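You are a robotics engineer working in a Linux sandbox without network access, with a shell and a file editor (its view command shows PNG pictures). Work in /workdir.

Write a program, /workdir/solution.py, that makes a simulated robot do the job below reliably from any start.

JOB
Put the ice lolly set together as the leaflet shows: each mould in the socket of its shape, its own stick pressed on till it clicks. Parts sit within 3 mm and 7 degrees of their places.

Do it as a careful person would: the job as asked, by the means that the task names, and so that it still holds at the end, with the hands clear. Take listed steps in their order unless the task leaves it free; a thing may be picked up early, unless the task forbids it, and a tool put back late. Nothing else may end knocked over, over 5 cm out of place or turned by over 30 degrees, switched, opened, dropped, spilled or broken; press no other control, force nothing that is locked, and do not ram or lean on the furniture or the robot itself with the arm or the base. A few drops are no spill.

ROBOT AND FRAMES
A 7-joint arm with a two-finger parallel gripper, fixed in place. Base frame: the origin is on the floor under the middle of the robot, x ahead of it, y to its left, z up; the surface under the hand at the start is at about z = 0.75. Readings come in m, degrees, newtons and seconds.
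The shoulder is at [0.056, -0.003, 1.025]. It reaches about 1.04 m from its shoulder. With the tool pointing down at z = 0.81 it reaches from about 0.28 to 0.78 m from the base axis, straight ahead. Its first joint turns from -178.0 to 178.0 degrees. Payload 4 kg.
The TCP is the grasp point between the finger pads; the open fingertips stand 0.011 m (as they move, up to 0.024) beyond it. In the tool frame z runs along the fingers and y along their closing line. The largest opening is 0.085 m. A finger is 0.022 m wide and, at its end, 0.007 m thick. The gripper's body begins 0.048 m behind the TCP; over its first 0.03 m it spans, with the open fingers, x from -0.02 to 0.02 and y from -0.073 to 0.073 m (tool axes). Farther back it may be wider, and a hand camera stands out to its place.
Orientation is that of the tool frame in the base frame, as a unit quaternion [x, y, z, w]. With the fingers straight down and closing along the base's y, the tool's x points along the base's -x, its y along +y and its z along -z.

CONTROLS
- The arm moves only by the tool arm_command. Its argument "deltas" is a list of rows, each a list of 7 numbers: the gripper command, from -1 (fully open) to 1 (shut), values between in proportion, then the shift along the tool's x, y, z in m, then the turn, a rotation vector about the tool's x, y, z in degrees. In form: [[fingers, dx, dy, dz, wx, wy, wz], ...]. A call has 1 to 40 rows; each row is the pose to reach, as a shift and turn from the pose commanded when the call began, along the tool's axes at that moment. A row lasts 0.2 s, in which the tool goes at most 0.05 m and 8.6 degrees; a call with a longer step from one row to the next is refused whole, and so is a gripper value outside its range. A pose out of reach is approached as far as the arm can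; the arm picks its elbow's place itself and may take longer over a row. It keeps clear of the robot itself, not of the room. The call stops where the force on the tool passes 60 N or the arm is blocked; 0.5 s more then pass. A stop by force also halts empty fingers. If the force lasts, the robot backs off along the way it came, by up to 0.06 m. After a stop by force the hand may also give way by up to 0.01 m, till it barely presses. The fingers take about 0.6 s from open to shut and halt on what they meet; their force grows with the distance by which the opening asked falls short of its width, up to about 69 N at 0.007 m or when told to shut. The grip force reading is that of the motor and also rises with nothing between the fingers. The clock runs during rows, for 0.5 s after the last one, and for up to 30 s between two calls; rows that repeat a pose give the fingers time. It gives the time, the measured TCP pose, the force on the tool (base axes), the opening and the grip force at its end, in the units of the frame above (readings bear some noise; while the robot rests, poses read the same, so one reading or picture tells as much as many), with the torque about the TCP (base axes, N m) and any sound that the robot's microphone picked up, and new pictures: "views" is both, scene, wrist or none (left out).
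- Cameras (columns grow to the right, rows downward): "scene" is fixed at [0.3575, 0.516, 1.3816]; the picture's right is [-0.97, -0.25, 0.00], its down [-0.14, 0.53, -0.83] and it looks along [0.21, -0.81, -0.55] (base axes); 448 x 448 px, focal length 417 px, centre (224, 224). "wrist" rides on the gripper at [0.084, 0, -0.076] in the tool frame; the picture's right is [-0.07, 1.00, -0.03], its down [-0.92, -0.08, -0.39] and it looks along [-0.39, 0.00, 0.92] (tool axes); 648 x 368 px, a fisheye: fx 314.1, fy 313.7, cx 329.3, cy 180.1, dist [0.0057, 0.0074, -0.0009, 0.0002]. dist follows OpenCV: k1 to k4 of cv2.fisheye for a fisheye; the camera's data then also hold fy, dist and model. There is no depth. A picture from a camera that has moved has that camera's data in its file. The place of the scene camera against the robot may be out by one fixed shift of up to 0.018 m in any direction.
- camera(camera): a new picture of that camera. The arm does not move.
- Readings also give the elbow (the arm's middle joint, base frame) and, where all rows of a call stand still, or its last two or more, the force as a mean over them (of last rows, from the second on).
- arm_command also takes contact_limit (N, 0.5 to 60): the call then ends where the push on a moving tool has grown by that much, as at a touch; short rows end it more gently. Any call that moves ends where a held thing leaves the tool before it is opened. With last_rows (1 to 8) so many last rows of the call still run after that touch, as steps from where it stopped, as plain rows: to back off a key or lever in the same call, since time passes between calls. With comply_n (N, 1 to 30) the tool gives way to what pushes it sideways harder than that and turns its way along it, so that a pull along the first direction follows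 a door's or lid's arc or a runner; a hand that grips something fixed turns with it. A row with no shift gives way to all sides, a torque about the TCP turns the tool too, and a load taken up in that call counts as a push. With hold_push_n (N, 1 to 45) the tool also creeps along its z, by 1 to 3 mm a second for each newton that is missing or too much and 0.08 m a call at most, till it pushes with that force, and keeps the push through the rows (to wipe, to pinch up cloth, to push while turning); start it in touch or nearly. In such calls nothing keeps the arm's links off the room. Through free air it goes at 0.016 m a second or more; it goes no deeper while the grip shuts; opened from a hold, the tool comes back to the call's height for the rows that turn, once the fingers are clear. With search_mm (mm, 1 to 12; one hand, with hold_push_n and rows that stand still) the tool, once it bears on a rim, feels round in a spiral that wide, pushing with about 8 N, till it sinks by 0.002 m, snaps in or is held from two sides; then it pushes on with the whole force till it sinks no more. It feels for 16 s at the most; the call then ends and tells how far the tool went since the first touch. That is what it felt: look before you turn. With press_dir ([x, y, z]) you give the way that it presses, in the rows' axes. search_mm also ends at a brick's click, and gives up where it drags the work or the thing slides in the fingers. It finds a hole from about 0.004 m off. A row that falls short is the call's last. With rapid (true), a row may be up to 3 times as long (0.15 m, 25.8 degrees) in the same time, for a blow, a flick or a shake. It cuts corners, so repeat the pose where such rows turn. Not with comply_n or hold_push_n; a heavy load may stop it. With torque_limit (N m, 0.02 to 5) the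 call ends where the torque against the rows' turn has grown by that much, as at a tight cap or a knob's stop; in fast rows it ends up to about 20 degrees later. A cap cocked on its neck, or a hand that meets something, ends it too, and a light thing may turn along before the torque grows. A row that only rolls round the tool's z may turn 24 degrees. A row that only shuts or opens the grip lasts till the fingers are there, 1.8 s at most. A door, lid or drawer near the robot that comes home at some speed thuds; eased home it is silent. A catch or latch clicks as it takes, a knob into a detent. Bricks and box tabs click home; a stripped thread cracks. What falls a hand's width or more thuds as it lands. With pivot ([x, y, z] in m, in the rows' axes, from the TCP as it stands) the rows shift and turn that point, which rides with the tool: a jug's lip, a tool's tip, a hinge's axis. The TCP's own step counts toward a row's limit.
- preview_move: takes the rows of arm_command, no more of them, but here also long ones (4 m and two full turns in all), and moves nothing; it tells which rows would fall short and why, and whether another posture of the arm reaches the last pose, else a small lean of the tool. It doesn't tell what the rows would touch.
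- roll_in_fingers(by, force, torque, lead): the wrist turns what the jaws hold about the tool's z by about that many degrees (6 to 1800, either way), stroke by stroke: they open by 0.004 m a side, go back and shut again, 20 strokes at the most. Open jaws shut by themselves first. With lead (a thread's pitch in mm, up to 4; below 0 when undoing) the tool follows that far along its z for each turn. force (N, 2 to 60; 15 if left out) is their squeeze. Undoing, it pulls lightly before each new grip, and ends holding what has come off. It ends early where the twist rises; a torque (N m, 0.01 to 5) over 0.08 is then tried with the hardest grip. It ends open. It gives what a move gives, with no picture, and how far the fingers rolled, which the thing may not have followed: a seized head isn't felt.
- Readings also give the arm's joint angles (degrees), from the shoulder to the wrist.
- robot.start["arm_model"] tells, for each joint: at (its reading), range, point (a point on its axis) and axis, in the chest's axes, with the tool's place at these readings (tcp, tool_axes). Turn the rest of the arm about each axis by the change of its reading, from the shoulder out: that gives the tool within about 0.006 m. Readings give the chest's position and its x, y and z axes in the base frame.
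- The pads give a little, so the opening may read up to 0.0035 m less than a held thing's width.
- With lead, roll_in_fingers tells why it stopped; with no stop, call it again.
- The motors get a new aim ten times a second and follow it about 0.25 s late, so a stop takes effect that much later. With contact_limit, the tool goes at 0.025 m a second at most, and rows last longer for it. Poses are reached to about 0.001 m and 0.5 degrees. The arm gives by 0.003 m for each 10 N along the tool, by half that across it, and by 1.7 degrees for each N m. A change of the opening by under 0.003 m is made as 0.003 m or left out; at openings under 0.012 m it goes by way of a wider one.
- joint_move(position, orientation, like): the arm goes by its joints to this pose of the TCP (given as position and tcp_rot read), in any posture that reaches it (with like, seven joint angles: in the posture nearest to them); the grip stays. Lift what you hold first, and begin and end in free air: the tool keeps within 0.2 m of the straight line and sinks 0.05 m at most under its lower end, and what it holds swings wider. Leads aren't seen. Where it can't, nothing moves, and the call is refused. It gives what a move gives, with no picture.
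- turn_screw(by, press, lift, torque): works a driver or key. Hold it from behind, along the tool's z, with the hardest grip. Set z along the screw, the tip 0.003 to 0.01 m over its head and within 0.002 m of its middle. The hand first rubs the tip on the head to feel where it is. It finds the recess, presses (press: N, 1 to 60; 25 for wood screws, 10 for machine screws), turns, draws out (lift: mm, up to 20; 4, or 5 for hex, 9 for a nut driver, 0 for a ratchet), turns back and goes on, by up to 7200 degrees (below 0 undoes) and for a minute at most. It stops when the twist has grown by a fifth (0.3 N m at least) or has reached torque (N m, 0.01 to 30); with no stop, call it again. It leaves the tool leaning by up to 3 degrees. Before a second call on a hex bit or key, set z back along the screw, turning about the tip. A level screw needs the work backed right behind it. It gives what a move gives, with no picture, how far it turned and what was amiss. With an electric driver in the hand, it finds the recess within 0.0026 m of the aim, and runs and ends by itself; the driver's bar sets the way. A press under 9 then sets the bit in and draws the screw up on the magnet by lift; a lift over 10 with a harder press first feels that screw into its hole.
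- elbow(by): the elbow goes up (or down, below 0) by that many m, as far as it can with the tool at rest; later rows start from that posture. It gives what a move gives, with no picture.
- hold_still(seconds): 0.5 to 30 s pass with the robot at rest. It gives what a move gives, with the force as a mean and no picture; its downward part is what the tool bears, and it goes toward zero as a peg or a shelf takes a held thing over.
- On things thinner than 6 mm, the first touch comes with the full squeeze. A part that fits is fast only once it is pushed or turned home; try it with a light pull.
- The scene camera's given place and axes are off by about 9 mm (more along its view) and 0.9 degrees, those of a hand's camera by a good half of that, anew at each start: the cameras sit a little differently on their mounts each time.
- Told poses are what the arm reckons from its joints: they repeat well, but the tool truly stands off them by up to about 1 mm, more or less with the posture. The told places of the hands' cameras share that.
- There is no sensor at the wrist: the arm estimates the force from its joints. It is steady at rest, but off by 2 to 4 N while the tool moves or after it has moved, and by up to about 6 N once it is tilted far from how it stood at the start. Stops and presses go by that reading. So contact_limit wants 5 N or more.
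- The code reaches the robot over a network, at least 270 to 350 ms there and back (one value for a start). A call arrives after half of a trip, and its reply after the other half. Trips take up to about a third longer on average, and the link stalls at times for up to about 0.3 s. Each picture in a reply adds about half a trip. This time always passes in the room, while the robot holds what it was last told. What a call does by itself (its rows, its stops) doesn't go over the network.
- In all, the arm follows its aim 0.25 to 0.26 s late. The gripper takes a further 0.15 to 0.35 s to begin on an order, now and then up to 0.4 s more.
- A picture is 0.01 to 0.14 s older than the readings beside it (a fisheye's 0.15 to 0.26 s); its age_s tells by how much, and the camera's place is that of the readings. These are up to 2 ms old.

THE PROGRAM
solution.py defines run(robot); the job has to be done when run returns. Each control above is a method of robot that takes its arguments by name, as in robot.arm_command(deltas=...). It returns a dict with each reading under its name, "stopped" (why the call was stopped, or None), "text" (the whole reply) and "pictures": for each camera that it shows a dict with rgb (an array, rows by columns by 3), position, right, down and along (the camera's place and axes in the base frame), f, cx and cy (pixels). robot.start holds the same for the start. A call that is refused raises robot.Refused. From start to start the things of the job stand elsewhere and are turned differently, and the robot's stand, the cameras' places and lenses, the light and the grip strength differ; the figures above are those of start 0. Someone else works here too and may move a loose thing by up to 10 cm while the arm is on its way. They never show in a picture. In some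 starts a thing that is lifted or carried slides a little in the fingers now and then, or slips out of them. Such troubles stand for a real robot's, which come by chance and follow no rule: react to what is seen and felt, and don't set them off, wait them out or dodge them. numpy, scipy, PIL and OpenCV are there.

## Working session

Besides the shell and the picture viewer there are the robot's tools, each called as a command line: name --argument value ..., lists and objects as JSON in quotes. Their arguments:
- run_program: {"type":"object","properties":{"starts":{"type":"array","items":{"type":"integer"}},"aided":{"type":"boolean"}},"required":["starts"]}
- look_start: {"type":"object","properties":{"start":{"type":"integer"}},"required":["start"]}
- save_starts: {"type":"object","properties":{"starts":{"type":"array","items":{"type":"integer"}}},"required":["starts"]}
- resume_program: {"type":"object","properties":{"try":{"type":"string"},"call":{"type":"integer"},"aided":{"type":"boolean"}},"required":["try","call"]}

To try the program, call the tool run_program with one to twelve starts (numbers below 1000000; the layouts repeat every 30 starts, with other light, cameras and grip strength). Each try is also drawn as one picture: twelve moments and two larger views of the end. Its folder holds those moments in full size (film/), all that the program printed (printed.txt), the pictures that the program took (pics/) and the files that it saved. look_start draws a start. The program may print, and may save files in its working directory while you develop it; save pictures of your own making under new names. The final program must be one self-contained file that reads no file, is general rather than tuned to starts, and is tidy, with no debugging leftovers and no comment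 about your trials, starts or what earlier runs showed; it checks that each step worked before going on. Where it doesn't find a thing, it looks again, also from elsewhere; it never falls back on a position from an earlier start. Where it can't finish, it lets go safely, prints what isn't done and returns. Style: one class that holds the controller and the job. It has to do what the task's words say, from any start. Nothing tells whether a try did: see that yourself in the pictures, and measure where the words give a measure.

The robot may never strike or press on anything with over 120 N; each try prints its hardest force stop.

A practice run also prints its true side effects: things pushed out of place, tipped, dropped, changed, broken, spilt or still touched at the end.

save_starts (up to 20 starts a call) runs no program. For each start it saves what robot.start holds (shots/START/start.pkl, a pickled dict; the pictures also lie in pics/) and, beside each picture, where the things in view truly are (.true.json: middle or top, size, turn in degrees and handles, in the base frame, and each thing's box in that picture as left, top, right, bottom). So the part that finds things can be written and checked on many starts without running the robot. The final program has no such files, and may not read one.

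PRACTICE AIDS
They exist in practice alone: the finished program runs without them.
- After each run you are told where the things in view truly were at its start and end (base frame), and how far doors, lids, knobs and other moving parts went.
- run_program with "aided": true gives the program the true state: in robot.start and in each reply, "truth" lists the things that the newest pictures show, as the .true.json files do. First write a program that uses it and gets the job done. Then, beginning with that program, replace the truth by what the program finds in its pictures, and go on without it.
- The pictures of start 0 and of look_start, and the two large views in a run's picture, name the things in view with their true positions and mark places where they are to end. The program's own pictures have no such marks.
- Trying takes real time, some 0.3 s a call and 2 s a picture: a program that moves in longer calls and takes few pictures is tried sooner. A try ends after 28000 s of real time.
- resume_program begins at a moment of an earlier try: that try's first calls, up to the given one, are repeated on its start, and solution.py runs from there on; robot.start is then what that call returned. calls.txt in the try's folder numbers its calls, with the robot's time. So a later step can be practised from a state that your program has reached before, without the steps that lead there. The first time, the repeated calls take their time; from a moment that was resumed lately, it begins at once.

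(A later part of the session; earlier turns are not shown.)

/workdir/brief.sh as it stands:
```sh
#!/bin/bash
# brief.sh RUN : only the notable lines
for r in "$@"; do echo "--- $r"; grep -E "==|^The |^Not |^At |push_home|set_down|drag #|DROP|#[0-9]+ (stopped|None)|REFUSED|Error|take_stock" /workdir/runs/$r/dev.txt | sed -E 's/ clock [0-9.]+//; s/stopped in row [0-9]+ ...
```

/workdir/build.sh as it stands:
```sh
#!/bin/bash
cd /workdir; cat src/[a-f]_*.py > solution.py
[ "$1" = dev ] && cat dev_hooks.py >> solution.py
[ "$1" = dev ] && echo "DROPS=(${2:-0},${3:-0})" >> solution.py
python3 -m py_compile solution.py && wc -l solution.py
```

```bash
cd /workdir && cat src/d_ctrl.py src/e_look.py
```

```text
# ---------------------------------------------------------------- the controller and the job

class LollyJob:
    """Drives the robot through the job. A step that did not work raises a RuntimeError."""

    def __init__(self, robot):
        self.robot, self.state = robot, robot.start
        model = robot.start["arm_model"]
        axes = np.array([*model["point"], model["tcp"]]) * 1000
        self.shoulder = np.array(robot.start["chest position"]) * 1000 + [*axes[0, :2], axes[1, 2]]
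        self.links = norm(np.diff(axes[1::2], axis=0), axis=1)
        self.stretch = self.links[0] + self.links[1] - 15
        self.aim = self.tool()  # the commanded pose, from which rows count
        self.opening = OPEN
        self.mount = np.eye(4)  # the hand camera's true pose in its told one
        self.table = 750
        self.stand = None
        self.parts = {}
        self.clutter = np.empty((0, 3))
        self.holders = []
        self.spots = []
        self.sightings = []  # for each survey, the points on tall things
        self.surveys = 0
        self.held = None
        self.tried = []  # the tool's poses at grips that are not to be repeated lightly
        self.dragged = []  # where the part in work lay when it was to be slid away
        self.pushed = set()  # the parts that went home since they were last taken
        self.done = set()

    # ------------------------------------------------------------ the arm's build

    def tool(self):
        return frame(np.array(self.state["position"]) * 1000,
                     Rotation.from_quat(self.state["tcp_rot"]).as_rotvec(degrees=True))

    def limbs(self, point, pointing):
        """Upper arm and forearm as vectors, with the elbow up."""
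        upper, fore, hand = self.links
        wrist = point - hand * pointing - self.shoulder
        ahead = unit(wrist)
        along = min((upper ** 2 - fore ** 2 + wrist @ wrist) / (2 * norm(wrist)), upper - 0.1)
        elbow = ahead * along + unit(UP - ahead * ahead[2]) * np.sqrt(upper ** 2 - along ** 2)
        return elbow, wrist - elbow

    def tool_pose(self, point, pointing, roll):
        """The pose with the given angle of the last joint, drawn in and leant as far as the joints demand."""
        for _ in range(60):
            wrist = sum(self.limbs(point, pointing))
            within = point - unit(wrist * LEVEL) * max(norm(wrist) - self.stretch, 0) * norm(wrist) / norm(wrist[:2])
            upper, fore = self.limbs(within, pointing)
            under = unit(np.cross(np.cross(upper, fore), fore))
            if 14 < angle_between(fore, pointing) < 113 and pointing @ under > 0 and angle_between(upper, fore) < 141:
                break
            pointing = unit(pointing + 0.025 * unit(unit(fore) + 2 * under))
        x = unit(fore - pointing * (fore @ pointing))
        pose = frame(within)
        pose[:3, :3] = np.c_[x, np.cross(pointing, x), pointing]
        return pose @ spin(-roll)

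    def joints(self, pose):
        """The joint angles for a tool pose, with the elbow up; the fifth without its sign."""
        upper, fore = self.limbs(pose[:3, 3], pose[:3, 2])
        outward = unit((upper + fore) * LEVEL)
        turn, lean, roll = np.degrees(np.arctan2([outward[1], upper @ outward, fore @ pose[:3, 1]],
                                                 [outward[0], upper[2], fore @ pose[:3, 0]]))
        twist = angle_between(np.cross(upper, fore), np.cross(fore, pose[:3, 2]))
        return np.array([turn, lean, 0, angle_between(upper, fore), twist, angle_between(fore, pose[:3, 2]), roll])

    def strain(self, pose):
        """How awkward a pose is for the arm; infinite where it can't be had."""
        reach = norm(sum(self.limbs(pose[:3, 3], pose[:3, 2])))
        *_, elbow, twist, wrist, roll = self.joints(pose)
        value = np.array([reach, elbow, twist, wrist, -wrist, abs(roll)])
        easy, hard = np.array([[self.stretch - 45, 125, 45, 95, -35, 70], [self.stretch, 141, 90, 113, -14, 150]])
        return 4 * over(value, easy, hard) if (value < hard).all() else np.inf

    def station(self, azimuth, radius, lean, roll=0):
        """A pose high above everything, with the fingers leaning away from the robot."""
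        outward = spin(azimuth)[:3, 0]
        pointing = unit(outward * np.tan(np.radians(lean)) - UP)
        return self.tool_pose(self.shoulder + outward * radius + UP * 165, pointing, roll)

    # ------------------------------------------------------------ moving

    def follow(self, poses, batch=20, **options):
        """Sends the tool through the poses; tells whether it did so without a stop."""
        for first in range(0, len(poses), batch):
            steps = inv(self.aim) @ np.array(poses[first:first + batch])
            rows = [[1 - 2 * self.opening / OPEN, *step[:3, 3] / 1000, *turn_of(step)] for step in steps]
            self.state = self.robot.arm_command(deltas=np.round(rows, 6).tolist(), **options)
            # A stop resets the commanded pose; in free air it is drawn gently to the measured one.
            lag = inv(self.aim @ steps[-1]) @ self.tool()
            share = 1 if self.state["stopped"] else 0.15 * (self.push() < 5)
            self.aim = rigid(self.aim @ steps[-1] @ frame(lag[:3, 3] * share, turn_of(lag) * share))
            if self.held:
                self.check_hold()
            if self.state["stopped"]:
                return False
            if apart(np.eye(4), lag) > 10 + norm(self.state["ft_force"]) / 2:
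                self.aim = self.tool()
                raise RuntimeError("the arm fell short")
        return True

    def check_hold(self):
        part = self.held
        part.pose = self.tool() @ part.in_hand
        if part.kind == "stick" and "snap" in str(self.state.get("heard")):
            self.pushed.add(part.key)
        if self.state["gripper_width"] * 1000 < self.opening + 1.2:
            self.held = None
            raise RuntimeError("it is not between the fingers")

    def path(self, start, goal):
        """Poses a row apart; the last joint goes evenly, and so never through its limit."""
        rolls = [self.joints(start)[6], self.joints(goal)[6]]
        rolls = [roll + 360 * round((self.state["joint angles"][6] - roll) / 360) * (abs(roll) > 158) for roll in rolls]
        count = 1 + int(max(norm((goal - start)[:3, 3]) / 38,
                            np.hypot(angle_between(start[:3, 2], goal[:3, 2]), rolls[1] - rolls[0]) / 7))
        poses = [start]
        for point, pointing, roll in zip(*(np.linspace(*ends, count + 1)[1:] for ends in
                                           ((start[:3, 3], goal[:3, 3]), (start[:3, 2], goal[:3, 2]), rolls))):
            step = inv(poses[-1]) @ self.tool_pose(point, unit(pointing), roll)
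            rows = 1 + int(max(norm(step[:3, 3]) / 45, norm(turn_of(step)) / 8))
            poses += [poses[-1] @ frame(step[:3, 3] * share, turn_of(step) * share)
                      for share in np.linspace(0, 1, rows + 1)[1:]]
        return poses[1:]

    def move(self, *goals):
        """Through free air, coming to rest at each goal."""
        poses = [self.aim]
        for goal in goals:
            poses += self.path(poses[-1], goal)
            poses += poses[-1:] * 2
        if not self.follow(poses[1:]):
            raise RuntimeError("the arm was stopped on its way")

    def travel(self, goal):
        """Up, across over everything in the way, and down to the goal."""
        ends = self.aim, goal
        boxes, obstacles = self.boxes(), self.obstacles(self.held)
        hanging = max(pose[2, 3] - bottoms(pose, boxes).min() for pose in self.path(*ends))
        lowest = self.table + TALLEST * self.stand.scale + 12 + hanging
        for height in lowest + np.arange(0, 200, 20):
            raised = [frame(UP * max(height - end[2, 3], 0)) @ end for end in ends]
            if min(gaps(pose, boxes, obstacles).min() for pose in self.path(*raised)) > 25:
                break
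        self.move(*raised, goal)

    def shift(self, way, step=20, **options):
        """Straight along the way in rows of the given length; tells whether nothing stopped it."""
        shares = np.linspace(0, 1, int(norm(way) / step) + 2)[1:]
        return self.follow([frame(way * share) @ self.aim for share in (*shares, 1)], 40, **options)

    def set_fingers(self, opening):
        self.opening = float(np.clip(opening, 0, OPEN))
        self.follow([self.aim] * 4)

    def push(self):
        return self.state["ft_force"][2]

    def rise(self):
        """Up above everything."""
        offset = self.aim[:3, 3] - self.shoulder
        self.move(frame(UP * max(125 - offset[2], 0)) @ self.aim,
                  self.station(np.degrees(np.arctan2(offset[1], offset[0])), 600, 27))
        self.straighten(12)

    def straighten(self, slack):
        """Brings the elbow back on top if it has wandered; only for high in the air."""
        angles = self.joints(self.aim)
        if abs(angles - self.state["joint angles"])[:3].max() > slack:
            with suppress(self.robot.Refused):
                self.state = self.robot.joint_move(position=self.state["position"], orientation=self.state["tcp_rot"],
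                                                   like=angles.tolist())
                self.aim = self.tool()

    def boxes(self):
        """The hand with what it holds."""
        if not self.held:
            return hand_boxes(self.opening)
        load = [(solid.min(0), solid.max(0)) for solid in solids_of(self.held, self.held.in_hand)]
        return np.concatenate([hand_boxes(self.opening), load])

    def obstacles(self, but):
        length, width, _ = np.array(STAND_SIZE) * self.stand.scale / 2
        top = list(product(np.linspace(-length, length, 20), np.linspace(-width, width, 13), [0]))
        return np.vstack([self.clutter, carry(self.stand.pose, top),
                          *(surface_of(part) for part in self.parts.values() if part is not but)])

    # ------------------------------------------------------------ looking

    def resting(self, but=None):
        return [part for part in self.parts.values() if part is not self.held and part is not but]

    def look(self):
        """A picture at rest. What the hand holds is measured in it, and then masked out."""
        self.follow([self.aim], views="wrist")
        view = make_view(self.state["pictures"]["wrist"], self.tool(), self.state["gripper_width"] * 1000, self.mount)
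        if self.held:
            if self.measure(self.held, [view]):
                self.held.in_hand = inv(view.tool) @ self.held.pose
            view.free = uncovered(view, [self.held])
        return view

    def measure(self, part, views):
        """Brings the part's pose up to date; tells whether it was found about where it was."""
        pose, spread, reach, good, fair = part.pose, [2, 2, 2, 2, 2, 4], 8, 0.85, 0.6
        if part is self.held and part.firm:  # it is only expected to slide up or down
            spread, reach, good, fair = [0.15, 0.15, 4, 0.15, 0.15, 0.7], 14, 0.45, 0.45
        elif part is not self.held and part.kind == "mould" and tilt_of(pose) < 4:  # it stands on its flat bottom
            pose, spread = frame(pose[:3, 3], turn_of(pose) * UP), [2, 2, 2, 0.05, 0.05, 4]
        pose, fit = refit_part(part, pose, views, spread, (reach, 8, 5, 3, 2, 2), self.resting(part))
        if fit < good:
            far_pose, far_fit = refit_part(part, part.pose, views, [8] * 6, (28, 22, 16, 12, 8, 5, 3, 2, 2),
                                           self.resting(part))
            if far_fit > max(fit + 0.15, 0.6):
                pose, fit = far_pose, far_fit
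        if fit > fair:
            part.pose = pose
        return fit > fair

    def measure_stand(self, guess, views):
        """Brings the stand up to date by its sockets or what is in them; gives the shapes that fit."""
        reaches, found = (10, 6, 3, 2, 2), {}
        seated = {key: altered(self.parts[key], pose=seat_of(self.parts[key], guess)) for key in self.done}
        for shape, form in SHAPES.items():
            top = seated.get(("stick", shape)) or seated.get(("mould", shape))
            others = [part for part in seated.values() if part is not top]
            if top:
                pose, fit = refit_part(top, top.pose, views, [6, 6, 0.01, 0.01, 0.01, 2], reaches, others)
            else:
                stand, _, fit = fit_stand(guess, views, [shape], [6, 6] + [0] * 11, reaches, others)
                pose = stand.pose @ frame(np.array([*form.socket, 0]) * guess.scale)
            if fit > 0.55:
                found[shape] = complex(*form.socket) * guess.scale, complex(*pose[:2, 3]), fit ** 4
        if len(found) < 2:
            return set()
        model, seen, weight = map(np.array, zip(*found.values()))
        for _ in range(4):
            model_middle, seen_middle = np.average([model, seen], 1, weight)
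            turn = np.exp(1j * np.angle((weight * (seen - seen_middle)) @ (model - model_middle).conj()))
            origin = seen_middle - turn * model_middle
            miss = abs(origin + turn * model - seen)
            weight = weight / (1 + (miss / 2) ** 2)
        if (miss < 2.5).sum() < 2:
            return set()
        self.stand.pose = frame((origin.real, origin.imag, guess.pose[2, 3]), UP * np.angle(turn, deg=True))
        for key in self.done:
            self.parts[key].pose = seat_of(self.parts[key], self.stand)
        return {shape for shape, off in zip(found, miss) if off < 2.5}

    def survey(self):
        """Pictures of the whole table, from other places each time."""
        swing, roll = ((0, 0), (9, 25), (-9, -25))[self.surveys % 3]
        self.surveys += 1
        self.rise()
        views = []
        for radius, lean, azimuths in ((460, 5, np.linspace(-60, 46, 7)), (590, 27, np.linspace(42, -54, 7))):
            for index, azimuth in enumerate(azimuths, self.surveys):
                self.move(self.station(azimuth + swing, radius - 25 * (-1) ** index, lean, roll))
                self.straighten(40)
                views.append(self.look())
        return views[::-1]

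    def stand_guesses(self, views, z, filled=()):
        return sorted(filter(None, (spot_stand(view, z, filled) for view in views)), key=lambda guess: guess.miss)

    def calibrate(self, views):
        """Finds the stand and, on its sockets, the set's size and how the camera sits on the hand."""
        for stand in self.stand_guesses(views, self.table + STAND_SIZE[2]):
            far = views_of(views, stand.pose[:3, 3], 80, 6) or views
            stand, mount, fit = fit_stand(stand, far, SHAPES, [20, 20, 20, 0, 0, 5, 0.1, 0, 0, 0, 1, 1, 1], (10, 8, 5, 3))
            if fit > 0.8:
                break
        else:
            raise RuntimeError("the stand is not in sight")
        middle = stand.pose[:3, 3]
        outward = unit((middle - self.shoulder) * LEVEL)
        near = []
        for roll, lean, aside, height in ((-120, 0.35, 0, 310), (120, 0.35, 0, 310),
                                          (80, 0.2, -0.1, 150), (0, 0.35, 0, 150), (-80, 0.2, 0.1, 150)):
            pointing = outward * lean + np.cross(UP, outward) * aside - UP
            self.move(self.tool_pose(middle - pointing * height, unit(pointing), roll) @ frame((0.45 * height - 50, 0, 0)))
            near.append(self.look())
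        for view in far + near:
            set_mount(view, mount)
        stand, change, fit = fit_stand(stand, far + near, SHAPES, [20, 20, 20, 0, 0, 5, 0.1, 6, 6, 12, 1, 1, 1],
                                       (16, 10, 6, 3, 2, 2))
        if fit < 0.9:
            raise RuntimeError("the pictures of the stand don't agree")
        self.stand, self.mount = stand, mount @ change
        self.table = stand.pose[2, 3] - STAND_SIZE[2] * stand.scale
        for view in views:
            set_mount(view, self.mount)

    def find_stand(self, views):
        """Finds the stand again, and notes the sockets that have lost their moulds."""
        filled = [thing.point for thing in coloured_things(views, self.table, [])]
        for guess in [self.stand, *self.stand_guesses(views, self.stand.pose[2, 3], filled)]:
            guess.scale = self.stand.scale
            near = views_of(views, guess.pose[:3, 3], 80, 4) or views
            seen = self.measure_stand(guess, near)
            if len(seen) >= 3:
                break
        else:
            raise RuntimeError("the stand is not in sight")
        for shape in SHAPES.keys() - seen:
            if fit_stand(self.stand, near, [shape], [1, 1] + [0] * 11, (3, 2))[2] > 0.8:
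                self.done -= {("mould", shape), ("stick", shape)}

    def find_parts(self, views):
        """Finds the loose parts, and notes those that were pushed home and are there after all."""
        earlier = self.parts
        self.parts = {key: part for key, part in earlier.items() if key in self.done or part is self.held}
        for upright in (True, False):
            for thing in coloured_things(views, self.table, self.resting()):
                wanted = [key for key in ORDER if key not in self.parts]
                if part := recognise(thing, wanted, self.stand, views, self.resting(), upright):
                    self.parts[part.key] = part
        for key, part in earlier.items():
            near = views_of(views, middle_of(part), 30, 4)
            if key not in self.parts and near and self.measure(part, near):
                self.parts[key] = part
        for key, part in self.parts.items():
            if key in self.pushed and is_home(part, self.stand):
                self.done.add(key)
            elif key not in earlier and not has_fallen(part):
                self.holders.append(holder_of(part) + UP * self.table)

    def take_stock(self):
        """Finds anew the stand, the loose parts and what else stands about."""
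        views = self.survey()
        if self.stand:
            self.find_stand(views)
        else:
            self.calibrate(views)
        self.find_parts(views)
        self.sightings.append(tall_things(views, self.table))
        for part in self.resting():
            surface = cKDTree(surface_of(part))
            self.sightings = [cloud[surface.query(cloud)[0] > 25] for cloud in self.sightings[-3:]]
        middle = self.stand.pose[:3, 3] * LEVEL + UP * self.table
        tops, boards = thinned(np.vstack([*self.sightings, *self.holders]), 8), board_tops(views, middle)
        columns = np.vstack([tops - UP * drop for drop in range(0, 300, 15)])
        self.clutter = np.vstack([thinned(columns[columns[:, 2] > self.table], 8), boards])
        boards = boards[cKDTree(np.vstack([middle, *self.holders])).query(boards)[0] < 130]
        spots = level_grid(middle, 30).reshape(-1, 3)
        in_reach = abs(norm((spots - self.shoulder) * LEVEL, axis=1) - 510) < 170
        on_table = cKDTree(np.vstack([boards, circle(130, 0) + middle])).query(spots)[0] < 115
        free = cKDTree(self.obstacles(self.held)[:, :2]).query(spots[:, :2])[0] > 55
        self.spots = bare_spots(views, spots[in_reach & on_table & free])
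```

```bash
cd /workdir && cat src/a_model.py src/c_plan.py
```

```text
"""Puts the ice lolly set together: five moulds into the stand, then a stick on each.

Lengths are in millimetres and angles in degrees, except at the robot's interface.
A pose is a 4 x 4 matrix. A part's frame lies in the middle of its top, with z up
along its axis; the stand's frame lies in the middle of its top face.
"""
from collections import Counter
from contextlib import suppress
from functools import lru_cache
from itertools import permutations, product, repeat
from types import SimpleNamespace

import cv2
import numpy as np
from numpy.linalg import inv, norm
from scipy.spatial import cKDTree
from scipy.spatial.transform import Rotation

# The set at its nominal size; its real size is measured on the stand.
# half: from the axis to a mould's faces at the rim; corner: the radius between them.
SHAPES = {
    "hexagon": SimpleNamespace(faces=6, folds=6, half=(17, 17), corner=4, socket=(64, 29), hues=(195, 245)),
    "flat": SimpleNamespace(faces=4, folds=2, half=(13, 23), corner=6, socket=(0, 29), hues=(4, 38)),
    "square": SimpleNamespace(faces=4, folds=4, half=(16, 16), corner=4, socket=(-64, 29), hues=(90, 155)),
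    "triangle": SimpleNamespace(faces=3, folds=3, half=(14.5, 14.5), corner=8, socket=(36, -33), hues=(27, 65)),
    "round": SimpleNamespace(faces=8, folds=24, half=(18, 18), corner=17.99, socket=(-36, -30), hues=(-35, 15)),
}
# The leaflet's steps: the row of three moulds, the row of two, then their sticks likewise.
ORDER = list(product(("mould", "stick"), SHAPES))
LENGTH = {"mould": 85, "stick": 96}
MIDDLE = {"mould": 40, "stick": 34}  # depth of the middle of a part's bulk under its top
BARE = {"mould": 70, "stick": 46}  # how much of a part shows above its holder
SEATED_BARE = {"mould": 53, "stick": 42}  # and how much above its seat
ENTRY = {"mould": 31, "stick": 22}  # the last of its way, on which it may touch
STAND_SIZE = (192, 120, 34)
SOCKET_DEPTH = 29
KNOB_RADIUS = 8
BLADE_RADIUS = 2.5
STICK_RISE = 44  # from a mould's rim to the top of its seated stick
BOARD_HEIGHT = 21
HOLDER_HEIGHT = {"mould": 30, "stick": 73}  # the rings and tubes on the boards, above the table
LYING_TILT = {"mould": 87, "stick": 111}
TALLEST = 136  # from the table to the top of a seated stick

ATTEMPTS = 7
# Where a part that won't go in is tried next: ahead, aside and turned.
HOPS = ((0, 0, 0), (-1.5, 0, 0), (1.5, 0, 0), (0, 0, 4), (0, 0, -4), (0, 1.5, 0), (0, -1.5, 0), (-3, 0, 0), (3, 0, 0))
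OPEN = 85
PAD_MIDDLE = 12  # from the TCP to where the pads take hold
GRIP_DEPTH = {"mould": 9, "stick": 12}  # from a part's top to where it is held
FALLEN_GRIP_DEPTHS = {"mould": (14, 40, 70), "stick": (12, 68)}
SQUEEZE = {"mould": 7, "stick": 10}  # how far the fingers are told to close beyond its width
PRESSES = {"mould": (7,), "stick": (12, 25, 45)}  # in newtons, tried in turn till a part is home
GIVE = 0.3  # how far the arm yields to a newton along the tool

UP = np.array([0.0, 0.0, 1.0])
LEVEL = np.array([1.0, 1.0, 0.0])


# ---------------------------------------------------------------- geometry

def frame(shift=(0, 0, 0), turn=(0, 0, 0)):
    pose = np.eye(4)
    pose[:3, :3] = cv2.Rodrigues(np.radians(np.asarray(turn, float)))[0]
    pose[:3, 3] = shift
    return pose


def spin(angle):
    return frame(turn=(0, 0, angle))


def carry(pose, points):
    return np.asarray(points) @ pose[:3, :3].T + pose[:3, 3]


def unit(vector):
    return vector / (norm(vector, axis=-1, keepdims=True) + 1e-12)


def angle_between(a, b):
    return np.degrees(np.arccos(np.clip(unit(a) @ unit(b), -1, 1)))


def turn_of(pose):
    return Rotation.from_matrix(pose[:3, :3]).as_rotvec(degrees=True)


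def rigid(pose):
    return frame(pose[:3, 3], turn_of(pose))


def apart(one, other):
    """How far two poses are from each other, millimetres and degrees counted alike."""
    step = inv(one) @ other
    return norm(step[:3, 3]) + norm(turn_of(step))


def tilt_of(pose):
    return angle_between(pose[:3, 2], UP)


def nudged(pose, step):
    """The pose shifted, and turned about its own origin, along the base's axes."""
    moved = frame(turn=step[3:6]) @ pose
    moved[:3, 3] = pose[:3, 3] + step[:3]
    return moved


def ring(shape, grow, z):
    """A mould's rim outline, grown by so much all round, anticlockwise at height z."""
    form = SHAPES[shape]
    corners = []
    for face in range(form.faces):
        turns = np.radians(-90 + 360 / form.faces * np.linspace(face, face + 1, 6))
        outward = np.c_[np.cos(turns), np.sin(turns)]
        reach = np.array([form.half[face % 2], form.half[(face + 1) % 2]]) - form.corner
        corners.append(np.linalg.solve(outward[[0, -1]], reach) + max(form.corner + grow, 0.05) * outward)
    flat = np.vstack(corners)
    return np.c_[flat, np.full(len(flat), float(z))]


def circle(radius, z):
    turns = np.linspace(0, 2 * np.pi, 24, endpoint=False)
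    return np.c_[radius * np.cos(turns), radius * np.sin(turns), np.full(24, float(z))]


def level_grid(middle, cell):
    """Points in rows and columns over the square metre about the middle."""
    x, y = np.mgrid[-500:501:cell, -500:501:cell]
    return np.dstack([x, y, 0 * x]) + middle


@lru_cache(maxsize=None)
def nominal_solids(kind, shape):
    """A part as a union of convex solids, each given by its corner points."""
    if kind == "mould":
        stacks = [[ring(shape, -4 * t, -LENGTH[kind] * t) for t in np.linspace(0, 1, 4)]]
    else:
        stacks = [
            [ring(shape, 4.1, -35.2), ring(shape, 4.1, -41.2)],
            [ring(shape, -2, -41), ring(shape, -2, -48)],
            [circle(7.6, 0), circle(7.9, -4), circle(6.7, -11.2)],
            [circle(6.7, -11.2), circle(6.3, -40)],
            [circle(BLADE_RADIUS, -45), circle(BLADE_RADIUS, -91), circle(1.3, -LENGTH[kind])],
        ]
    return [np.vstack(stack) for stack in stacks]


def solids_of(part, pose):
    return [carry(pose, solid * part.scale) for solid in nominal_solids(part.kind, part.shape)]


def altered(part, **changes):
    return SimpleNamespace(**vars(part) | changes)


def middle_of(part):
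    return carry(part.pose, -UP * MIDDLE[part.kind] * part.scale)


def holder_of(part):
    """The rim of the ring or tube that a part stands in."""
    rim = ring(part.shape, 0, -LENGTH["mould"]) if part.kind == "mould" else circle(14, -BARE["stick"])
    return carry(part.pose, rim * part.scale) * LEVEL + UP * HOLDER_HEIGHT[part.kind] * part.scale


def socket_mouth(shape):
    return ring(shape, -2, 0) + [*SHAPES[shape].socket, 0]


def seat_of(part, stand):
    """Where the part belongs: a mould in its socket, a stick on top of that."""
    height = LENGTH["mould"] - SOCKET_DEPTH + STICK_RISE * (part.kind == "stick")
    return stand.pose @ frame(np.array([*SHAPES[part.shape].socket, height]) * stand.scale)


def turned(poses, count):
    """The poses, each in so many ways round its own axis."""
    return [pose @ spin(360 * index / count) for pose in poses for index in range(count)]


def has_fallen(part):
    return tilt_of(part.pose) > 20


def is_home(part, stand):
    """Whether the part's pose is that of its seat, as nearly as pictures can tell."""
    off = inv(seat_of(part, stand)) @ part.pose
    fold = 360 / SHAPES[part.shape].folds
    twist = (turn_of(off)[2] + fold / 2) % fold - fold / 2
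    return norm(off[:2, 3]) < 4 and off[2, 3] < 3 and abs(twist) < 10 and tilt_of(off) < 7


def finger_reach(opening):
    """How far the fingertips stand beyond the TCP: they swing forward as they close."""
    return 24 - 13 * (max(opening - 12, 0) / 73) ** 2


def hand_boxes(opening):
    """Hand and wrist as boxes (low corner, high corner) in the tool frame, the fingers' six first."""
    gap, tip = opening / 2, finger_reach(opening)
    finger = np.array([
        [[-11, gap, tip - 38], [11, gap + 7, tip]],
        [[-9, gap + 7, tip - 40], [9, gap + 14, tip - 5]],
        [[-20, gap - 1, tip - 90], [20, gap + 31, tip - 36]],
    ])
    body = np.array([
        [[-20, -45, -90], [20, 45, -48]],
        [[-10, -60, -80], [10, 60, -55]],
        [[-45, -45, -260], [45, 45, -78]],
        [[-75, -75, -360], [75, 75, -260]],
        [[-60, -22, -145], [-35, 22, -85]],
        [[35, -22, -125], [108, 22, -68]],
        [[35, -48, -185], [78, 48, -135]],
    ])
    return np.concatenate([finger, np.sort(finger * [1, -1, 1], axis=1), body])


# ---------------------------------------------------------------- grips and room for the hand

def grips(part):
    """Ways to take a part: the tool's pose in the part's frame, the width there and a cost.

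    A standing part is taken by its top; a fallen one also in ways that only serve to move it.
    The detour is what it costs to set the part down from that grip and to take it anew.
    """
    form = SHAPES[part.shape]
    smooth = part.kind == "stick" or part.shape == "round"
    top, *lower = FALLEN_GRIP_DEPTHS[part.kind] if has_fallen(part) else [GRIP_DEPTH[part.kind]]
    tilts = range(-150, 151, 10) if has_fallen(part) else range(-50, 51, 5)
    angles = range(0, 360, 15 if smooth else 90 if form.faces == 4 else 30)
    for depth, angle in product([top, *lower], angles):
        if part.kind == "stick":
            outline = circle(KNOB_RADIUS if depth == top else BLADE_RADIUS, 0)
        else:
            outline = ring(part.shape, (GRIP_DEPTH["mould"] - depth) / 21, 0)
        if not smooth:  # the pads bear on the faces' ends, not on the rounding between them
            outline = outline.reshape(form.faces, -1, 3)[:, [0, -1]].reshape(-1, 3)
        points = carry(spin(-angle), outline * part.scale)
        sides = [points[abs(points[:, 1] - end) < 0.2].mean(0) for end in (points[:, 1].min(), points[:, 1].max())]
        pinch = spin(angle) @ frame(np.mean(sides, 0) * (not smooth) - UP * depth)
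        on_corners = not smooth and form.faces != 4 and angle % 60 == 30
        for tilt, short in product(tilts, (0, 4, 8)):
            lean = max(tilt / 15, -tilt / 24)  # dearer where the camera would see the part end on
            by_top = depth == top and abs(tilt) <= 70
            detour = 38 if not by_top else 15 if part.kind == "mould" and abs(tilt) <= 50 else 26
            yield SimpleNamespace(pose=pinch @ frame(turn=(0, 180 + tilt, 0)) @ frame(-UP * (PAD_MIDDLE + short)),
                                  width=np.ptp(points[:, 1]), by_top=by_top, detour=detour if lower else np.inf,
                                  cost=min(lean ** 2, 2 * lean, 8) + short / 2 + 6 * on_corners)


def surface_of(part):
    """Points all over a part, as an obstacle."""
    loops = []
    for solid in nominal_solids(part.kind, part.shape):
        upper, lower = (solid[solid[:, 2] == z] for z in solid[[0, -1], 2])
        loops += [along_loop(loop, 7)[0] for loop in np.linspace(upper, lower, 2 + int(np.ptp(solid[:, 2]) / 10))]
    return carry(part.pose, np.vstack(loops) * part.scale)


def thinned(points, cell):
    return points[np.unique(np.round(points / cell), axis=0, return_index=True)[1]]


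def gaps(tool, boxes, points):
    """How far each of the boxes, which ride with the tool, is from the nearest of the points."""
    local = carry(inv(tool), points)
    local = local[((local > boxes[:, 0].min(0) - 60) & (local < boxes[:, 1].max(0) + 60)).all(1), None]
    return np.maximum(boxes[:, 0] - local, local - boxes[:, 1]).max(2).min(0, initial=60)


def bottoms(tool, boxes):
    """The height of each box's lowest corner."""
    return tool[2, 3] + (boxes * tool[2, :3]).min(1).sum(1)


def over(value, easy, hard):
    """A cost that begins at the easy value and is 1 at the hard one."""
    return np.sum(np.maximum((value - easy) / (hard - easy), 0) ** 2)
```

```bash
cd /workdir && cat src/b_vision.py
```

```text
# ---------------------------------------------------------------- pictures

def make_view(picture, tool, opening, mount):
    """A picture of the hand camera, white-balanced, with what is needed to measure in it."""
    told = frame(np.asarray(picture["position"]) * 1000)
    told[:3, :3] = Rotation.from_matrix(np.c_[picture["right"], picture["down"], picture["along"]]).as_matrix()
    rgb = picture["rgb"].astype(np.float32)
    some = rgb[::4, ::4].reshape(-1, 3)
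    some = some[(some.min(1) > 35) & (some.min(1) > 0.62 * some.max(1))]
    if len(some):
        rgb /= np.median(some / some.mean(1, keepdims=True), axis=0)
    hue, saturation, value = cv2.split(cv2.cvtColor(cv2.GaussianBlur(rgb, (0, 0), 0.8) / 255, cv2.COLOR_RGB2HSV))
    view = SimpleNamespace(
        told=told, tool=tool, opening=opening, rgb=rgb, hue=(hue + 60) % 360 - 60,
        saturation=saturation * np.clip(value / 0.12, 0, 1),
        grey=cv2.GaussianBlur(rgb.mean(2), (0, 0), 0.7), dist=np.asarray(picture["dist"]),
        focal=np.array([picture["f"], picture["fy"]]), centre=np.array([picture["cx"], picture["cy"]]) - 0.5)
    set_mount(view, mount)
    return view


def set_mount(view, mount):
    """Corrects the camera's told pose, and marks the pixels that lens rim and fingers leave free."""
    view.pose = view.told @ mount
    view.eye = inv(view.pose)
    rows, columns = np.indices(view.grey.shape)
    off_centre = np.hypot(columns - view.centre[0], rows - view.centre[1])
    view.free = np.uint8((view.grey > 8) | (off_centre < 0.45 * view.grey.shape[1]))
    view.free = cv2.erode(view.free, np.ones((9, 9)), borderValue=0)
    for low, high in hand_boxes(view.opening)[:6]:
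        lattice = list(product(*np.linspace(low - 1.5, high + 1.5, 4).T))
        paint(view.free, project(view, carry(view.tool, lattice)), 0)


def distorted(view, off_axis):
    square = off_axis ** 2
    k1, k2, k3, k4 = view.dist
    return 1 + square * (k1 + square * (k2 + square * (k3 + square * k4)))


def project(view, points, eye=None):
    local = carry(view.eye if eye is None else eye, points)
    radius = np.hypot(local[..., 0], local[..., 1]) + 1e-9
    off_axis = np.arctan2(radius, local[..., 2])
    return local[..., :2] * (off_axis * distorted(view, off_axis) / radius)[..., None] * view.focal + view.centre


def rays(view, pixels):
    flat = (pixels - view.centre) / view.focal
    off_axis = radius = norm(flat, axis=-1, keepdims=True)
    for _ in range(4):
        off_axis = radius / distorted(view, off_axis)
    return np.concatenate([unit(flat) * np.sin(off_axis), np.cos(off_axis)], -1) @ view.pose[:3, :3].T


def at_height(view, directions, z):
    return view.pose[:3, 3] + directions * (z - view.pose[2, 3]) / np.minimum(directions[..., 2:], -0.05)


def sample(image, pixels):
    pixels = np.float32(pixels)
    return cv2.remap(image, pixels[..., 0], pixels[..., 1], cv2.INTER_LINEAR)


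def paint(mask, pixels, value):
    hull = cv2.convexHull(np.int32(np.round(np.clip(pixels, -2000, 2000) * 16)))
    cv2.fillConvexPoly(mask, hull, value, shift=4)


def views_of(views, point, radius, count):
    """The nearest views that show all of a level disc about the point."""
    rim = np.vstack([circle(radius, 0), circle(radius / 2, 0)]) + point
    whole = [view for view in views if sample(view.free, project(view, rim)[None]).all()]
    return sorted(whole, key=lambda view: norm(view.pose[:3, 3] - point))[:count]


def solve(misfit, step, spread, softness):
    """Robust Gauss-Newton on pixel misfits, with a prior of the given spread about a zero step."""
    for _ in range(2):
        now = misfit(step)
        slope = np.stack([(misfit(step + probe * 1e-3) - now) * 1e3 for probe in np.diag(spread)], 1)
        weighted = slope.T / (1 + (now / softness) ** 2)
        step = step - spread * np.linalg.solve(weighted @ slope + np.eye(len(step)), weighted @ now + step / spread)
    return step


def along_loop(loop, spacing):
    """Evenly spaced points on a closed line, and its direction at each."""
    sides = np.roll(loop, -1, 0) - loop
    ends = np.r_[0, np.cumsum(norm(sides, axis=1))]
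    at = np.arange(0, ends[-1], spacing)
    side = np.searchsorted(ends, at, "right") - 1
    heading = unit(sides[side])
    return loop[side] + heading * (at - ends[side])[:, None], heading


def with_normals(view, points, heading):
    pixels = project(view, points)
    ahead = unit(project(view, points + 0.1 * heading) - pixels)
    return pixels, np.c_[ahead[:, 1], -ahead[:, 0]]


def across(image, pixels, normals, offsets):
    return sample(image, pixels[:, None] + normals[:, None] * offsets[..., None])


# ---------------------------------------------------------------- the stand

def spot_stand(view, z, filled=()):
    """The stand's rough pose and scale from its pattern of sockets; the given points may be filled ones."""
    cell, size = 2.0, 400
    corner = view.pose[:2, 3] - cell * size / 2
    plane = np.dstack([np.moveaxis(np.indices((size, size)), 0, -1) * cell + corner, np.full((size, size), z)])
    white = sample(view.rgb.min(2) * view.free, project(view, plane))
    around = cv2.morphologyEx(white, cv2.MORPH_CLOSE, cv2.getStructuringElement(cv2.MORPH_ELLIPSE, (25, 25)))
    holes = cv2.morphologyEx(np.uint8(white < 0.72 * around), cv2.MORPH_OPEN, np.ones((3, 3)))
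    _, _, stats, middles = cv2.connectedComponentsWithStats(holes)
    area = stats[:, 4] * cell ** 2
    empty = middles[(area > 300) & (area < 1500)][:, ::-1] * cell + corner
    marks = np.array([complex(*point[:2]) for point in (*empty, *filled)])
    pattern = np.array([complex(*form.socket) for form in SHAPES.values()])
    best, least = None, 22.0
    for (one, other), (first, second) in product(permutations(marks, 2), (pattern[[0, 2]], pattern[[3, 4]])):
        factor = (other - one) / (second - first)
        if 0.8 < abs(factor) < 1.25:
            origin = one - factor * first
            miss = np.minimum(abs(origin + factor * pattern[:, None] - marks).min(1), 12).sum()
            if miss < least:
                pose = frame((origin.real, origin.imag, z), (0, 0, np.angle(factor, deg=True)))
                best, least = SimpleNamespace(pose=pose, scale=abs(factor), miss=miss), miss
    return best


def fit_stand(stand, views, sockets, spread, reaches, parts=()):
    """Fits the mouths of the named sockets to the pictures.

    The spread covers the stand's pose (6), its scale (1) and the camera's mount (6).
    Gives the new stand, the change of the mount and the share of the outline that fits.
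    """
    loops = [along_loop(socket_mouth(shape), 2.0) for shape in sockets]
    model, heading = (np.vstack(column) for column in zip(*loops))
    masks = [uncovered(view, parts) for view in views]
    step, edges = np.zeros(13), []

    def pixels_of(step, view, points):
        world = carry(nudged(stand.pose, step), points * (stand.scale + step[6]))
        return project(view, world, inv(view.pose @ frame(step[7:10], step[10:])))

    def misfit(step):
        return np.concatenate([((pixels_of(step, view, points) - found) * normals).sum(1)
                               for view, points, found, normals in edges])

    for reach in reaches:
        edges, shown = [], 0
        for view, mask in zip(views, masks):
            pixels = pixels_of(step, view, model)
            ahead = unit(pixels_of(step, view, model + 0.1 * heading) - pixels)
            normals = np.c_[-ahead[:, 1], ahead[:, 0]]
            offsets = np.arange(-reach - 1, reach + 1.01, 0.25)
            profile = across(view.grey, pixels, normals, offsets)
            rise, offsets = profile[:, 4:] - profile[:, :-4], offsets[2:-2]
            peak = np.clip(rise - rise.max(1, keepdims=True) / 2, 0, None)
            peak *= abs(offsets - offsets[rise.argmax(1), None]) < 2
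            found = pixels + normals * (peak @ offsets / (peak.sum(1) + 1e-9))[:, None]
            seen = sample(mask, pixels[None])[0] > 0
            good = seen & (rise.max(1) > 4)
            shown += seen.sum()
            edges.append((view, model[good], found[good], normals[good]))
        step = solve(misfit, step, np.array(spread) + 1e-6, max(0.5, reach / 4))
    fitted = SimpleNamespace(pose=nudged(stand.pose, step), scale=stand.scale + step[6])
    return fitted, frame(step[7:10], step[10:]), (abs(misfit(step)) < 1.5).sum() / max(shown, 30)


# ---------------------------------------------------------------- moulds and sticks

def uncovered(view, parts):
    """The pixels that neither the hand nor the given parts cover."""
    mask = np.ones_like(view.free)
    for part in parts:
        if carry(view.eye, middle_of(part))[2] > 30:
            for solid in solids_of(part, part.pose):
                paint(mask, project(view, solid), 0)
    return cv2.erode(mask, np.ones((7, 7))) & view.free


def likeness(view, part, pale=False):
    """How much each pixel has the part's colour: from 0 to 1 or, to show a faint tinge, on an open scale."""
    if pale:
        return np.float32(11 * view.saturation * np.cos(np.radians(view.hue - part.hue)))
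    slack = 13 if part.hue < 75 else 28
    return np.float32(np.clip((view.saturation - 0.42 * part.saturation ** 2) / 0.08, 0, 1)
                      * np.clip(3 - 3 * abs(view.hue - part.hue) / slack, 0, 1))


def silhouette(view, solids):
    """Points on the outline of a union of convex solids, with the outline's direction."""
    eye = view.pose[:3, 3]
    sight = solids[0].mean(0) - eye
    right = unit(np.cross(view.pose[:3, 1], sight))
    axes = np.c_[right, np.cross(unit(sight), right), unit(sight)]

    def flatten(points):
        local = (points - eye) @ axes
        return local[:, :2] / local[:, 2:] * norm(sight)

    hulls = [solid[cv2.convexHull(np.float32(flatten(solid)), returnPoints=False)[:, 0]] for solid in solids]
    loops = [along_loop(hull, 2.2 * norm(sight) / view.focal[0]) for hull in hulls]
    points, heading = (np.vstack(column) for column in zip(*loops))
    flat, outer = flatten(points), np.ones(len(points), bool)
    for corners in map(flatten, hulls):
        outward = unit(np.roll(corners, -1, 0) - corners)[:, ::-1] * [1, -1]
        outer &= (flat @ outward.T - (corners * outward).sum(1)).max(1) > -0.02
    outer &= norm(np.cross(heading, unit(points - eye)), axis=1) > 0.12
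    return points[outer], heading[outer]


def colour_edges(view, alike, pixels, normals, reach):
    """Where the part's colour ends along each normal, and whether it does end there."""
    offsets = np.arange(-reach - 2, reach + 2.01, 0.5)
    total = np.cumsum(across(alike, pixels, normals, offsets), 1)
    fall, offsets = (2 * total[:, 4:-4] - total[:, :-8] - total[:, 8:]) / 4, offsets[4:-4] + 0.25
    best = (np.minimum(fall, 0.9) - 0.2 * abs(offsets) / reach).argmax(1)
    found = offsets[best]
    for _ in range(2):
        tint = across(view.rgb, pixels, normals, found[:, None] + np.arange(-3, 3.01, 0.5))
        tint = tint - tint.mean(2, keepdims=True)
        tint -= tint[:, -2:].mean(1, keepdims=True)
        inside = tint[:, :2].mean(1, keepdims=True)
        share = (tint * inside).sum(2) / ((inside ** 2).sum(2) + 1e-6)
        found = found + np.clip((share[:, 2:-2].mean(1) - 0.5) * 4.5, -1, 1)
    return pixels + normals * found[:, None], fall[np.arange(len(best)), best] > 0.5


def fit_part(part, pose, views, spread, reaches, others, pale=False):
    """Fits the part's outline, as far down as it is bare, to the pictures.

    Gives the pose and the share of the outline in sight that fits.
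    """
    sights = []
    for view in views:
        distance = norm(carry(pose, -UP * MIDDLE[part.kind]) - view.pose[:3, 3])
        hiding = [other for other in others
                  if other.shape == part.shape or norm(middle_of(other) - view.pose[:3, 3]) < distance]
        sights.append((view, likeness(view, part, pale), uncovered(view, hiding)))
    step, edges = np.zeros(6), []

    def misfit(step):
        now = nudged(pose, step)
        return np.concatenate([((project(view, carry(now, points)) - found) * normals).sum(1)
                               for view, points, found, normals in edges])

    for reach in reaches:
        edges, shown, now = [], 0, nudged(pose, step)
        for view, alike, mask in sights:
            points, heading = silhouette(view, solids_of(part, now))
            pixels, normals = with_normals(view, points, heading)
            found, good = colour_edges(view, alike, pixels, normals, reach)
            points = carry(inv(now), points)
            free = sample(mask, np.stack([pixels, found]) + 2 * normals) > 0
            seen = free[0] & (points[:, 2] > -part.bare * part.scale)
            good &= seen & free[1]
            shown += seen.sum()
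            edges.append((view, points[good], found[good], normals[good]))
        step = solve(misfit, step, np.array(spread, float), max(0.5, reach / 3))
    slack = np.concatenate([np.maximum(0.7 * view.focal[0] / norm(carry(view.eye @ now, points), axis=1), 1)
                            for view, points, _, _ in edges])
    return nudged(pose, step), (abs(misfit(step)) < slack).sum() / max(shown, 40)


def refit_part(part, start, *conditions):
    """Like fit_part, for a part that is known already: a gloss may have paled its sides."""
    pose, fit = fit_part(part, start, *conditions)
    for guess in (start, pose):
        if fit < 0.9:
            pale_pose, pale_fit = fit_part(part, guess, *conditions, pale=True)
            if pale_fit > max(fit + 0.08, 0.65):
                pose, fit = pale_pose, pale_fit
    return pose, fit


def colour_patches(view, table, known):
    """The patches of one strong colour that are of a part's size."""
    change = cv2.morphologyEx(cv2.medianBlur(view.hue, 3), cv2.MORPH_GRADIENT, np.ones((3, 3)))
    even = change < np.where(view.hue < 75, 7, 25)
    mask = np.uint8((view.saturation > 0.3) & even) & uncovered(view, known)
    count, labels, stats, _ = cv2.connectedComponentsWithStats(mask, connectivity=4)
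    patches = []
    for label in np.flatnonzero(stats[1:count, 4] > 60) + 1:
        inside = labels == label
        hull = cv2.moments(cv2.convexHull(cv2.findNonZero(np.uint8(inside))))
        ray = rays(view, np.array([hull["m10"], hull["m01"]]) / max(hull["m00"], 1))
        pixel = norm(at_height(view, ray, table + 60) - view.pose[:3, 3]) / view.focal[0]
        if 350 < hull["m00"] * pixel ** 2 < 6000:
            left, top, width, height = stats[label, :4]
            near = view.grey[max(top - 8, 0):top + height + 8, max(left - 8, 0):left + width + 8]
            patches.append((*view.pose[:3, 3], *ray, np.median(view.hue[inside]),
                            np.median(view.saturation[inside]), np.median(near) / np.median(view.grey[::8, ::8])))
    return np.reshape(patches, (-1, 9))


def coloured_things(views, table, known):
    """Places where patches of one colour meet from several views, those on a dark ground first."""
    found = [colour_patches(view, table, known) for view in views]
    owner = np.repeat(np.arange(len(views)), [len(patches) for patches in found])
    eyes, sights, looks = np.split(np.vstack(found), [3, 6], axis=1)
    heights = table + np.arange(0, 125, 3.0)[:, None]
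    things = []
    for eye, sight, look in zip(eyes, sights, looks):
        same = abs(looks[:, 0] - look[0]) < (6 if look[0] < 75 else 14)
        points = eye + sight * (heights - eye[2]) / sight[2]
        votes = np.exp(-(norm(np.cross(points[:, None] - eyes[same], sights[same]), axis=2) / 8) ** 2)
        support = sum(votes[:, owner[same] == index].max(1) for index in set(owner[same]))
        best = support.argmax()
        hue, saturation, ground = np.average(looks[same], axis=0, weights=votes[best])
        things.append(SimpleNamespace(point=points[best], support=support[best], hue=hue,
                                      saturation=saturation, ground=ground))
    kept = []
    for thing in sorted(things, key=lambda thing: -thing.support):
        if thing.support > 1.6 and not any(
                norm(thing.point - other.point) < 30 and abs(thing.hue - other.hue) < 9 for other in kept):
            kept.append(thing)
    return sorted(kept, key=lambda thing: thing.ground - 0.05 * thing.support)


def likely_poses(part, point, views, turns, known):
    """The given attitudes of the part about a point, ranked by overlap with its colour there."""
    sights = []
    for view in views:
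        radius = int(75 * view.focal[0] / norm(point - view.pose[:3, 3]))
        corner = project(view, point) - radius
        window = np.dstack(np.meshgrid(*[np.arange(2 * radius)] * 2)) + corner
        mask = sample(uncovered(view, known), window)
        patch = cv2.morphologyEx(np.uint8(sample(likeness(view, part), window) > 0.5), cv2.MORPH_CLOSE, np.ones((3, 3)))
        count, labels = cv2.connectedComponents(patch & mask)
        core = labels[radius * 3 // 4:radius * 5 // 4, radius * 3 // 4:radius * 5 // 4]
        if core.any():
            patch = np.uint8(labels == np.bincount(core[core > 0]).argmax())
            sights.append((view, corner, mask, patch, cv2.findNonZero(patch)[:, 0].mean(0)))
    if len(sights) < 2:
        return []

    def drawn(pose):
        solids = solids_of(part, pose)
        for view, corner, mask, _, _ in sights:
            shape = np.zeros_like(mask)
            for solid in solids:
                paint(shape, project(view, solid) - corner, 1)
            yield shape & mask

    to_shift = np.linalg.pinv(np.vstack([(project(view, point + np.eye(3)) - project(view, point)).T
                                         for view, *_ in sights]))
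    ranked = []
    for turn in turns:
        pose = frame(point) @ turn @ frame(UP * MIDDLE[part.kind] * part.scale)
        off = [sight[4] - cv2.findNonZero(shape)[:, 0].mean(0) if shape.any() else (0, 0)
               for sight, shape in zip(sights, drawn(pose))]
        pose = frame(to_shift @ np.ravel(off)) @ pose
        overlap = [(shape & sight[3]).sum() / (shape | sight[3]).sum() for sight, shape in zip(sights, drawn(pose))]
        ranked.append((np.mean(overlap), pose))
    return sorted(ranked, key=lambda entry: -entry[0])


def attitudes(shape, upright):
    """Ways a part may stand or, if it need not be upright, lie."""
    spins = [spin(angle) for angle in np.arange(0, 360 / SHAPES[shape].folds, 15 if upright else 30)]
    if upright:
        return spins
    leans = [spin(heading) @ frame(turn=(tilt, 0, 0))
             for tilt, every in ((35, 30), (70, 15), (90, 15), (120, 20), (180, 360))
             for heading in range(0, 360, every)]
    return [lean @ turn for lean in leans for turn in spins]


def recognise(thing, wanted, stand, views, known, upright):
    """Which of the wanted parts a coloured thing is, with its pose; None if it is none of them."""
    views = views_of(views, thing.point, 30, 4)
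    bare = SEATED_BARE if norm((thing.point - stand.pose[:3, 3]) * LEVEL) < 85 else BARE
    best = None
    for kind, shape in wanted:
        low, high = SHAPES[shape].hues
        if not low < thing.hue < high:
            continue
        part = SimpleNamespace(key=(kind, shape), kind=kind, shape=shape, scale=stand.scale, hue=thing.hue,
                               saturation=thing.saturation, bare=bare[kind] if upright else np.inf)
        for overlap, pose in likely_poses(part, thing.point, views, attitudes(shape, upright), known)[:2 if upright else 8]:
            if overlap > 0.55:
                pose, fit = fit_part(part, pose, views, [10] * 3 + [5 if upright else 20] * 2 + [20],
                                     (6, 4, 3, 2, 2), known)
                if fit > (best.fit if best else 0.72):
                    best = altered(part, pose=pose, fit=fit)
    return best


# ---------------------------------------------------------------- what else stands about

def bare_spots(views, spots):
    """Those of the spots where the ground looks even from all sides."""
    disc = np.vstack([circle(radius, BOARD_HEIGHT / 2) for radius in range(4, 41, 4)])
    contrasts = np.ones(len(spots))
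    for index, spot in enumerate(spots):
        shades = [sample(view.grey, project(view, disc + spot)[None]) for view in views_of(views, spot, 40, 3)]
        contrasts[index] = max((np.ptp(shade) / shade.max() for shade in shades), default=1)
    return spots[contrasts < max(0.3, contrasts.min(initial=0.9) + 0.03)]


def board_tops(views, middle):
    """Points on the boards, which are the dark, colourless ground about the middle."""
    grid = level_grid(middle + UP * (BOARD_HEIGHT - 2), 10)
    shades = []
    for view in views:
        pixels = project(view, grid)
        hidden = (sample(view.free, pixels) == 0) | (sample(view.saturation, pixels) > 0.3)
        shades.append(np.ma.array(sample(view.grey, pixels), mask=hidden))
    shade = np.ma.median(np.ma.stack(shades), axis=0)
    dark = (shade < 0.74 * np.percentile(shade[20:-20, 20:-20].compressed(), 55)).filled(False)
    dark = cv2.morphologyEx(np.uint8(dark), cv2.MORPH_CLOSE, np.ones((3, 3)))
    return grid[cv2.morphologyEx(dark, cv2.MORPH_OPEN, cv2.getStructuringElement(cv2.MORPH_ELLIPSE, (5, 5))) > 0]


def tall_things(views, table):
    """Points on whatever rises well above the table, by stereo between neighbouring views."""
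    def mean(image):
        return cv2.blur(image, (9, 9))

    small = [cv2.resize(view.grey, None, fx=0.5, fy=0.5, interpolation=cv2.INTER_AREA) for view in views]
    fine = [np.log(image + 20) - cv2.GaussianBlur(np.log(image + 20), (0, 0), 2) for image in small]
    valid = [cv2.erode(view.free[::2, ::2], np.ones((9, 9))) for view in views]
    rows, columns = small[0].shape
    pixels = np.dstack(np.meshgrid(np.arange(columns), np.arange(rows))) * 2 + 0.5
    clouds = []
    for index, view in enumerate(views):
        sights = rays(view, pixels)
        coarse = cv2.resize(sights, None, fx=0.25, fy=0.25, interpolation=cv2.INTER_AREA)
        drop = view.pose[2, 3] - table
        heights = view.pose[2, 3] - 1 / np.linspace(1 / (drop + 15), 1 / (drop - 300), 56)
        near = np.argsort([norm(other.pose[:3, 3] - view.pose[:3, 3]) for other in views])[1:5]
        power = mean(fine[index] ** 2)
        scores = []
        for z in heights:
            matches = []
            for other in near:
                where = np.float32(project(views[other], at_height(view, coarse, z)) - 0.5) / 2
                where = cv2.resize(where, (columns, rows))
                image = sample(fine[other], where)
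                match = mean(image * fine[index]) / np.sqrt((mean(image ** 2) + 2e-5) * (power + 2e-5))
                matches.append(match * sample(valid[other], where))
            scores.append(np.sort(matches, axis=0)[-2:].mean(0))
        scores = np.array(scores)
        z = heights[scores.argmax(0)]
        rival = np.where(abs(np.arange(len(heights))[:, None, None] - scores.argmax(0)) > 4, scores, 0).max(0)
        sure = (scores.max(0) > np.maximum(0.65, rival + 0.15)) & (valid[index] > 0) & (z > table + 45)
        sure = cv2.erode(np.uint8(sure), np.ones((3, 3))) > 0
        clouds.append(at_height(view, sights, z[..., None])[sure & (fine[index] ** 2 > power)])
    trees = [cKDTree(cloud) for cloud in clouds if len(cloud)]
    points = np.vstack(clouds)
    witnesses = sum((tree.query(points, distance_upper_bound=8)[0] < 8 for tree in trees), np.zeros(len(points)))
    return points[witnesses >= 2]
```

```bash
cd /workdir && ./build.sh && cp -r src src_030 && awk 'length > 120 {print FILENAME": "FNR": "length}' solution.py; python3 -m pyflakes solution.py 2>&1 | head; cat odd.sh
```

```text
1415 solution.py
solution.py: 604: 124
solution.py: 1013: 122
solution.py: 1024: 123
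python3.13: No module named pyflakes
#!/bin/bash
# odd.sh RUN.. : like brief.sh but only the steps that were not plain
for r in "$@"; do ./brief.sh $r | grep -vE "^== [a-z]+ [a-z]+ call [0-9]+ at \[[^]]*\] tilt [012] (#[0-9]+ (touch|None) (None|snap) ){0,2}push_home True[^#]*$" | sed -E 's/stand \[.*\] k/k/; s/ q \[[^]]*\]//g; s/ [a-z]{2}:(1.00|0.9[0-9])\/[012]\b//g' | grep -v '^$'; done
```

```bash
cd /workdir; ./odd.sh 030_start17 | cut -c1-700 | head -40
```

```text
--- 030_start17
 take_stock #42 k 1.020 parts 10 rs:1.00/4
== mould triangle call 121 at [ 650.3 -285.3 859.4] tilt 0DROP at 0.30 #131 None thud
At the triangle mould: it is not between the fingers.
 take_stock #163 k 1.020 parts 10 rs:0.98/5 tm:0.95/87
== mould triangle call 163 at [ 565.8 -194.4 767.7] tilt 87 #171 touch None
At the triangle mould: the fingers met something.
 take_stock #203 k 1.020 parts 10 rs:0.98/5 tm:0.92/91
== mould triangle call 203 at [ 566.1 -198.8 753.7] tilt 91 #208 touch None drag #211 way [-96.1 54.6]
At the triangle mould: it is no longer where it was.
 take_stock #245 k 1.020 parts 10 rs:0.99/6 tm:0.87/86
== mould triangle call 245 at [ 565. -195.6 767.8] tilt 86 #253 touch None
At the triangle mould: the fingers met something.
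 take_stock #286 k 1.020 parts 10 rs:1.00/4 tm:0.96/88
== mould triangle call 286 at [ 564.4 -199.8 759.1] tilt 88 #296 touch None
At the triangle mould: the fingers met something.
 take_stock #328 k 1.020 parts 10 rs:0.99/5 tm:0.92/88
== mould triangle call 328 at [ 565.1 -195.4 768.5] tilt 88 #339 touch None
At the triangle mould: the fingers met something.
 take_stock #372 k 1.020 parts 10 rs:1.00/3 tm:0.85/89
== mould triangle call 372 at [ 564.9 -198.8 753.8] tilt 89 #383 touch None
At the triangle mould: the fingers met something.
Not in place: the triangle mould, the round mould, the hexagon stick, the flat stick, the square stick, the triangle stick, the round stick.
```

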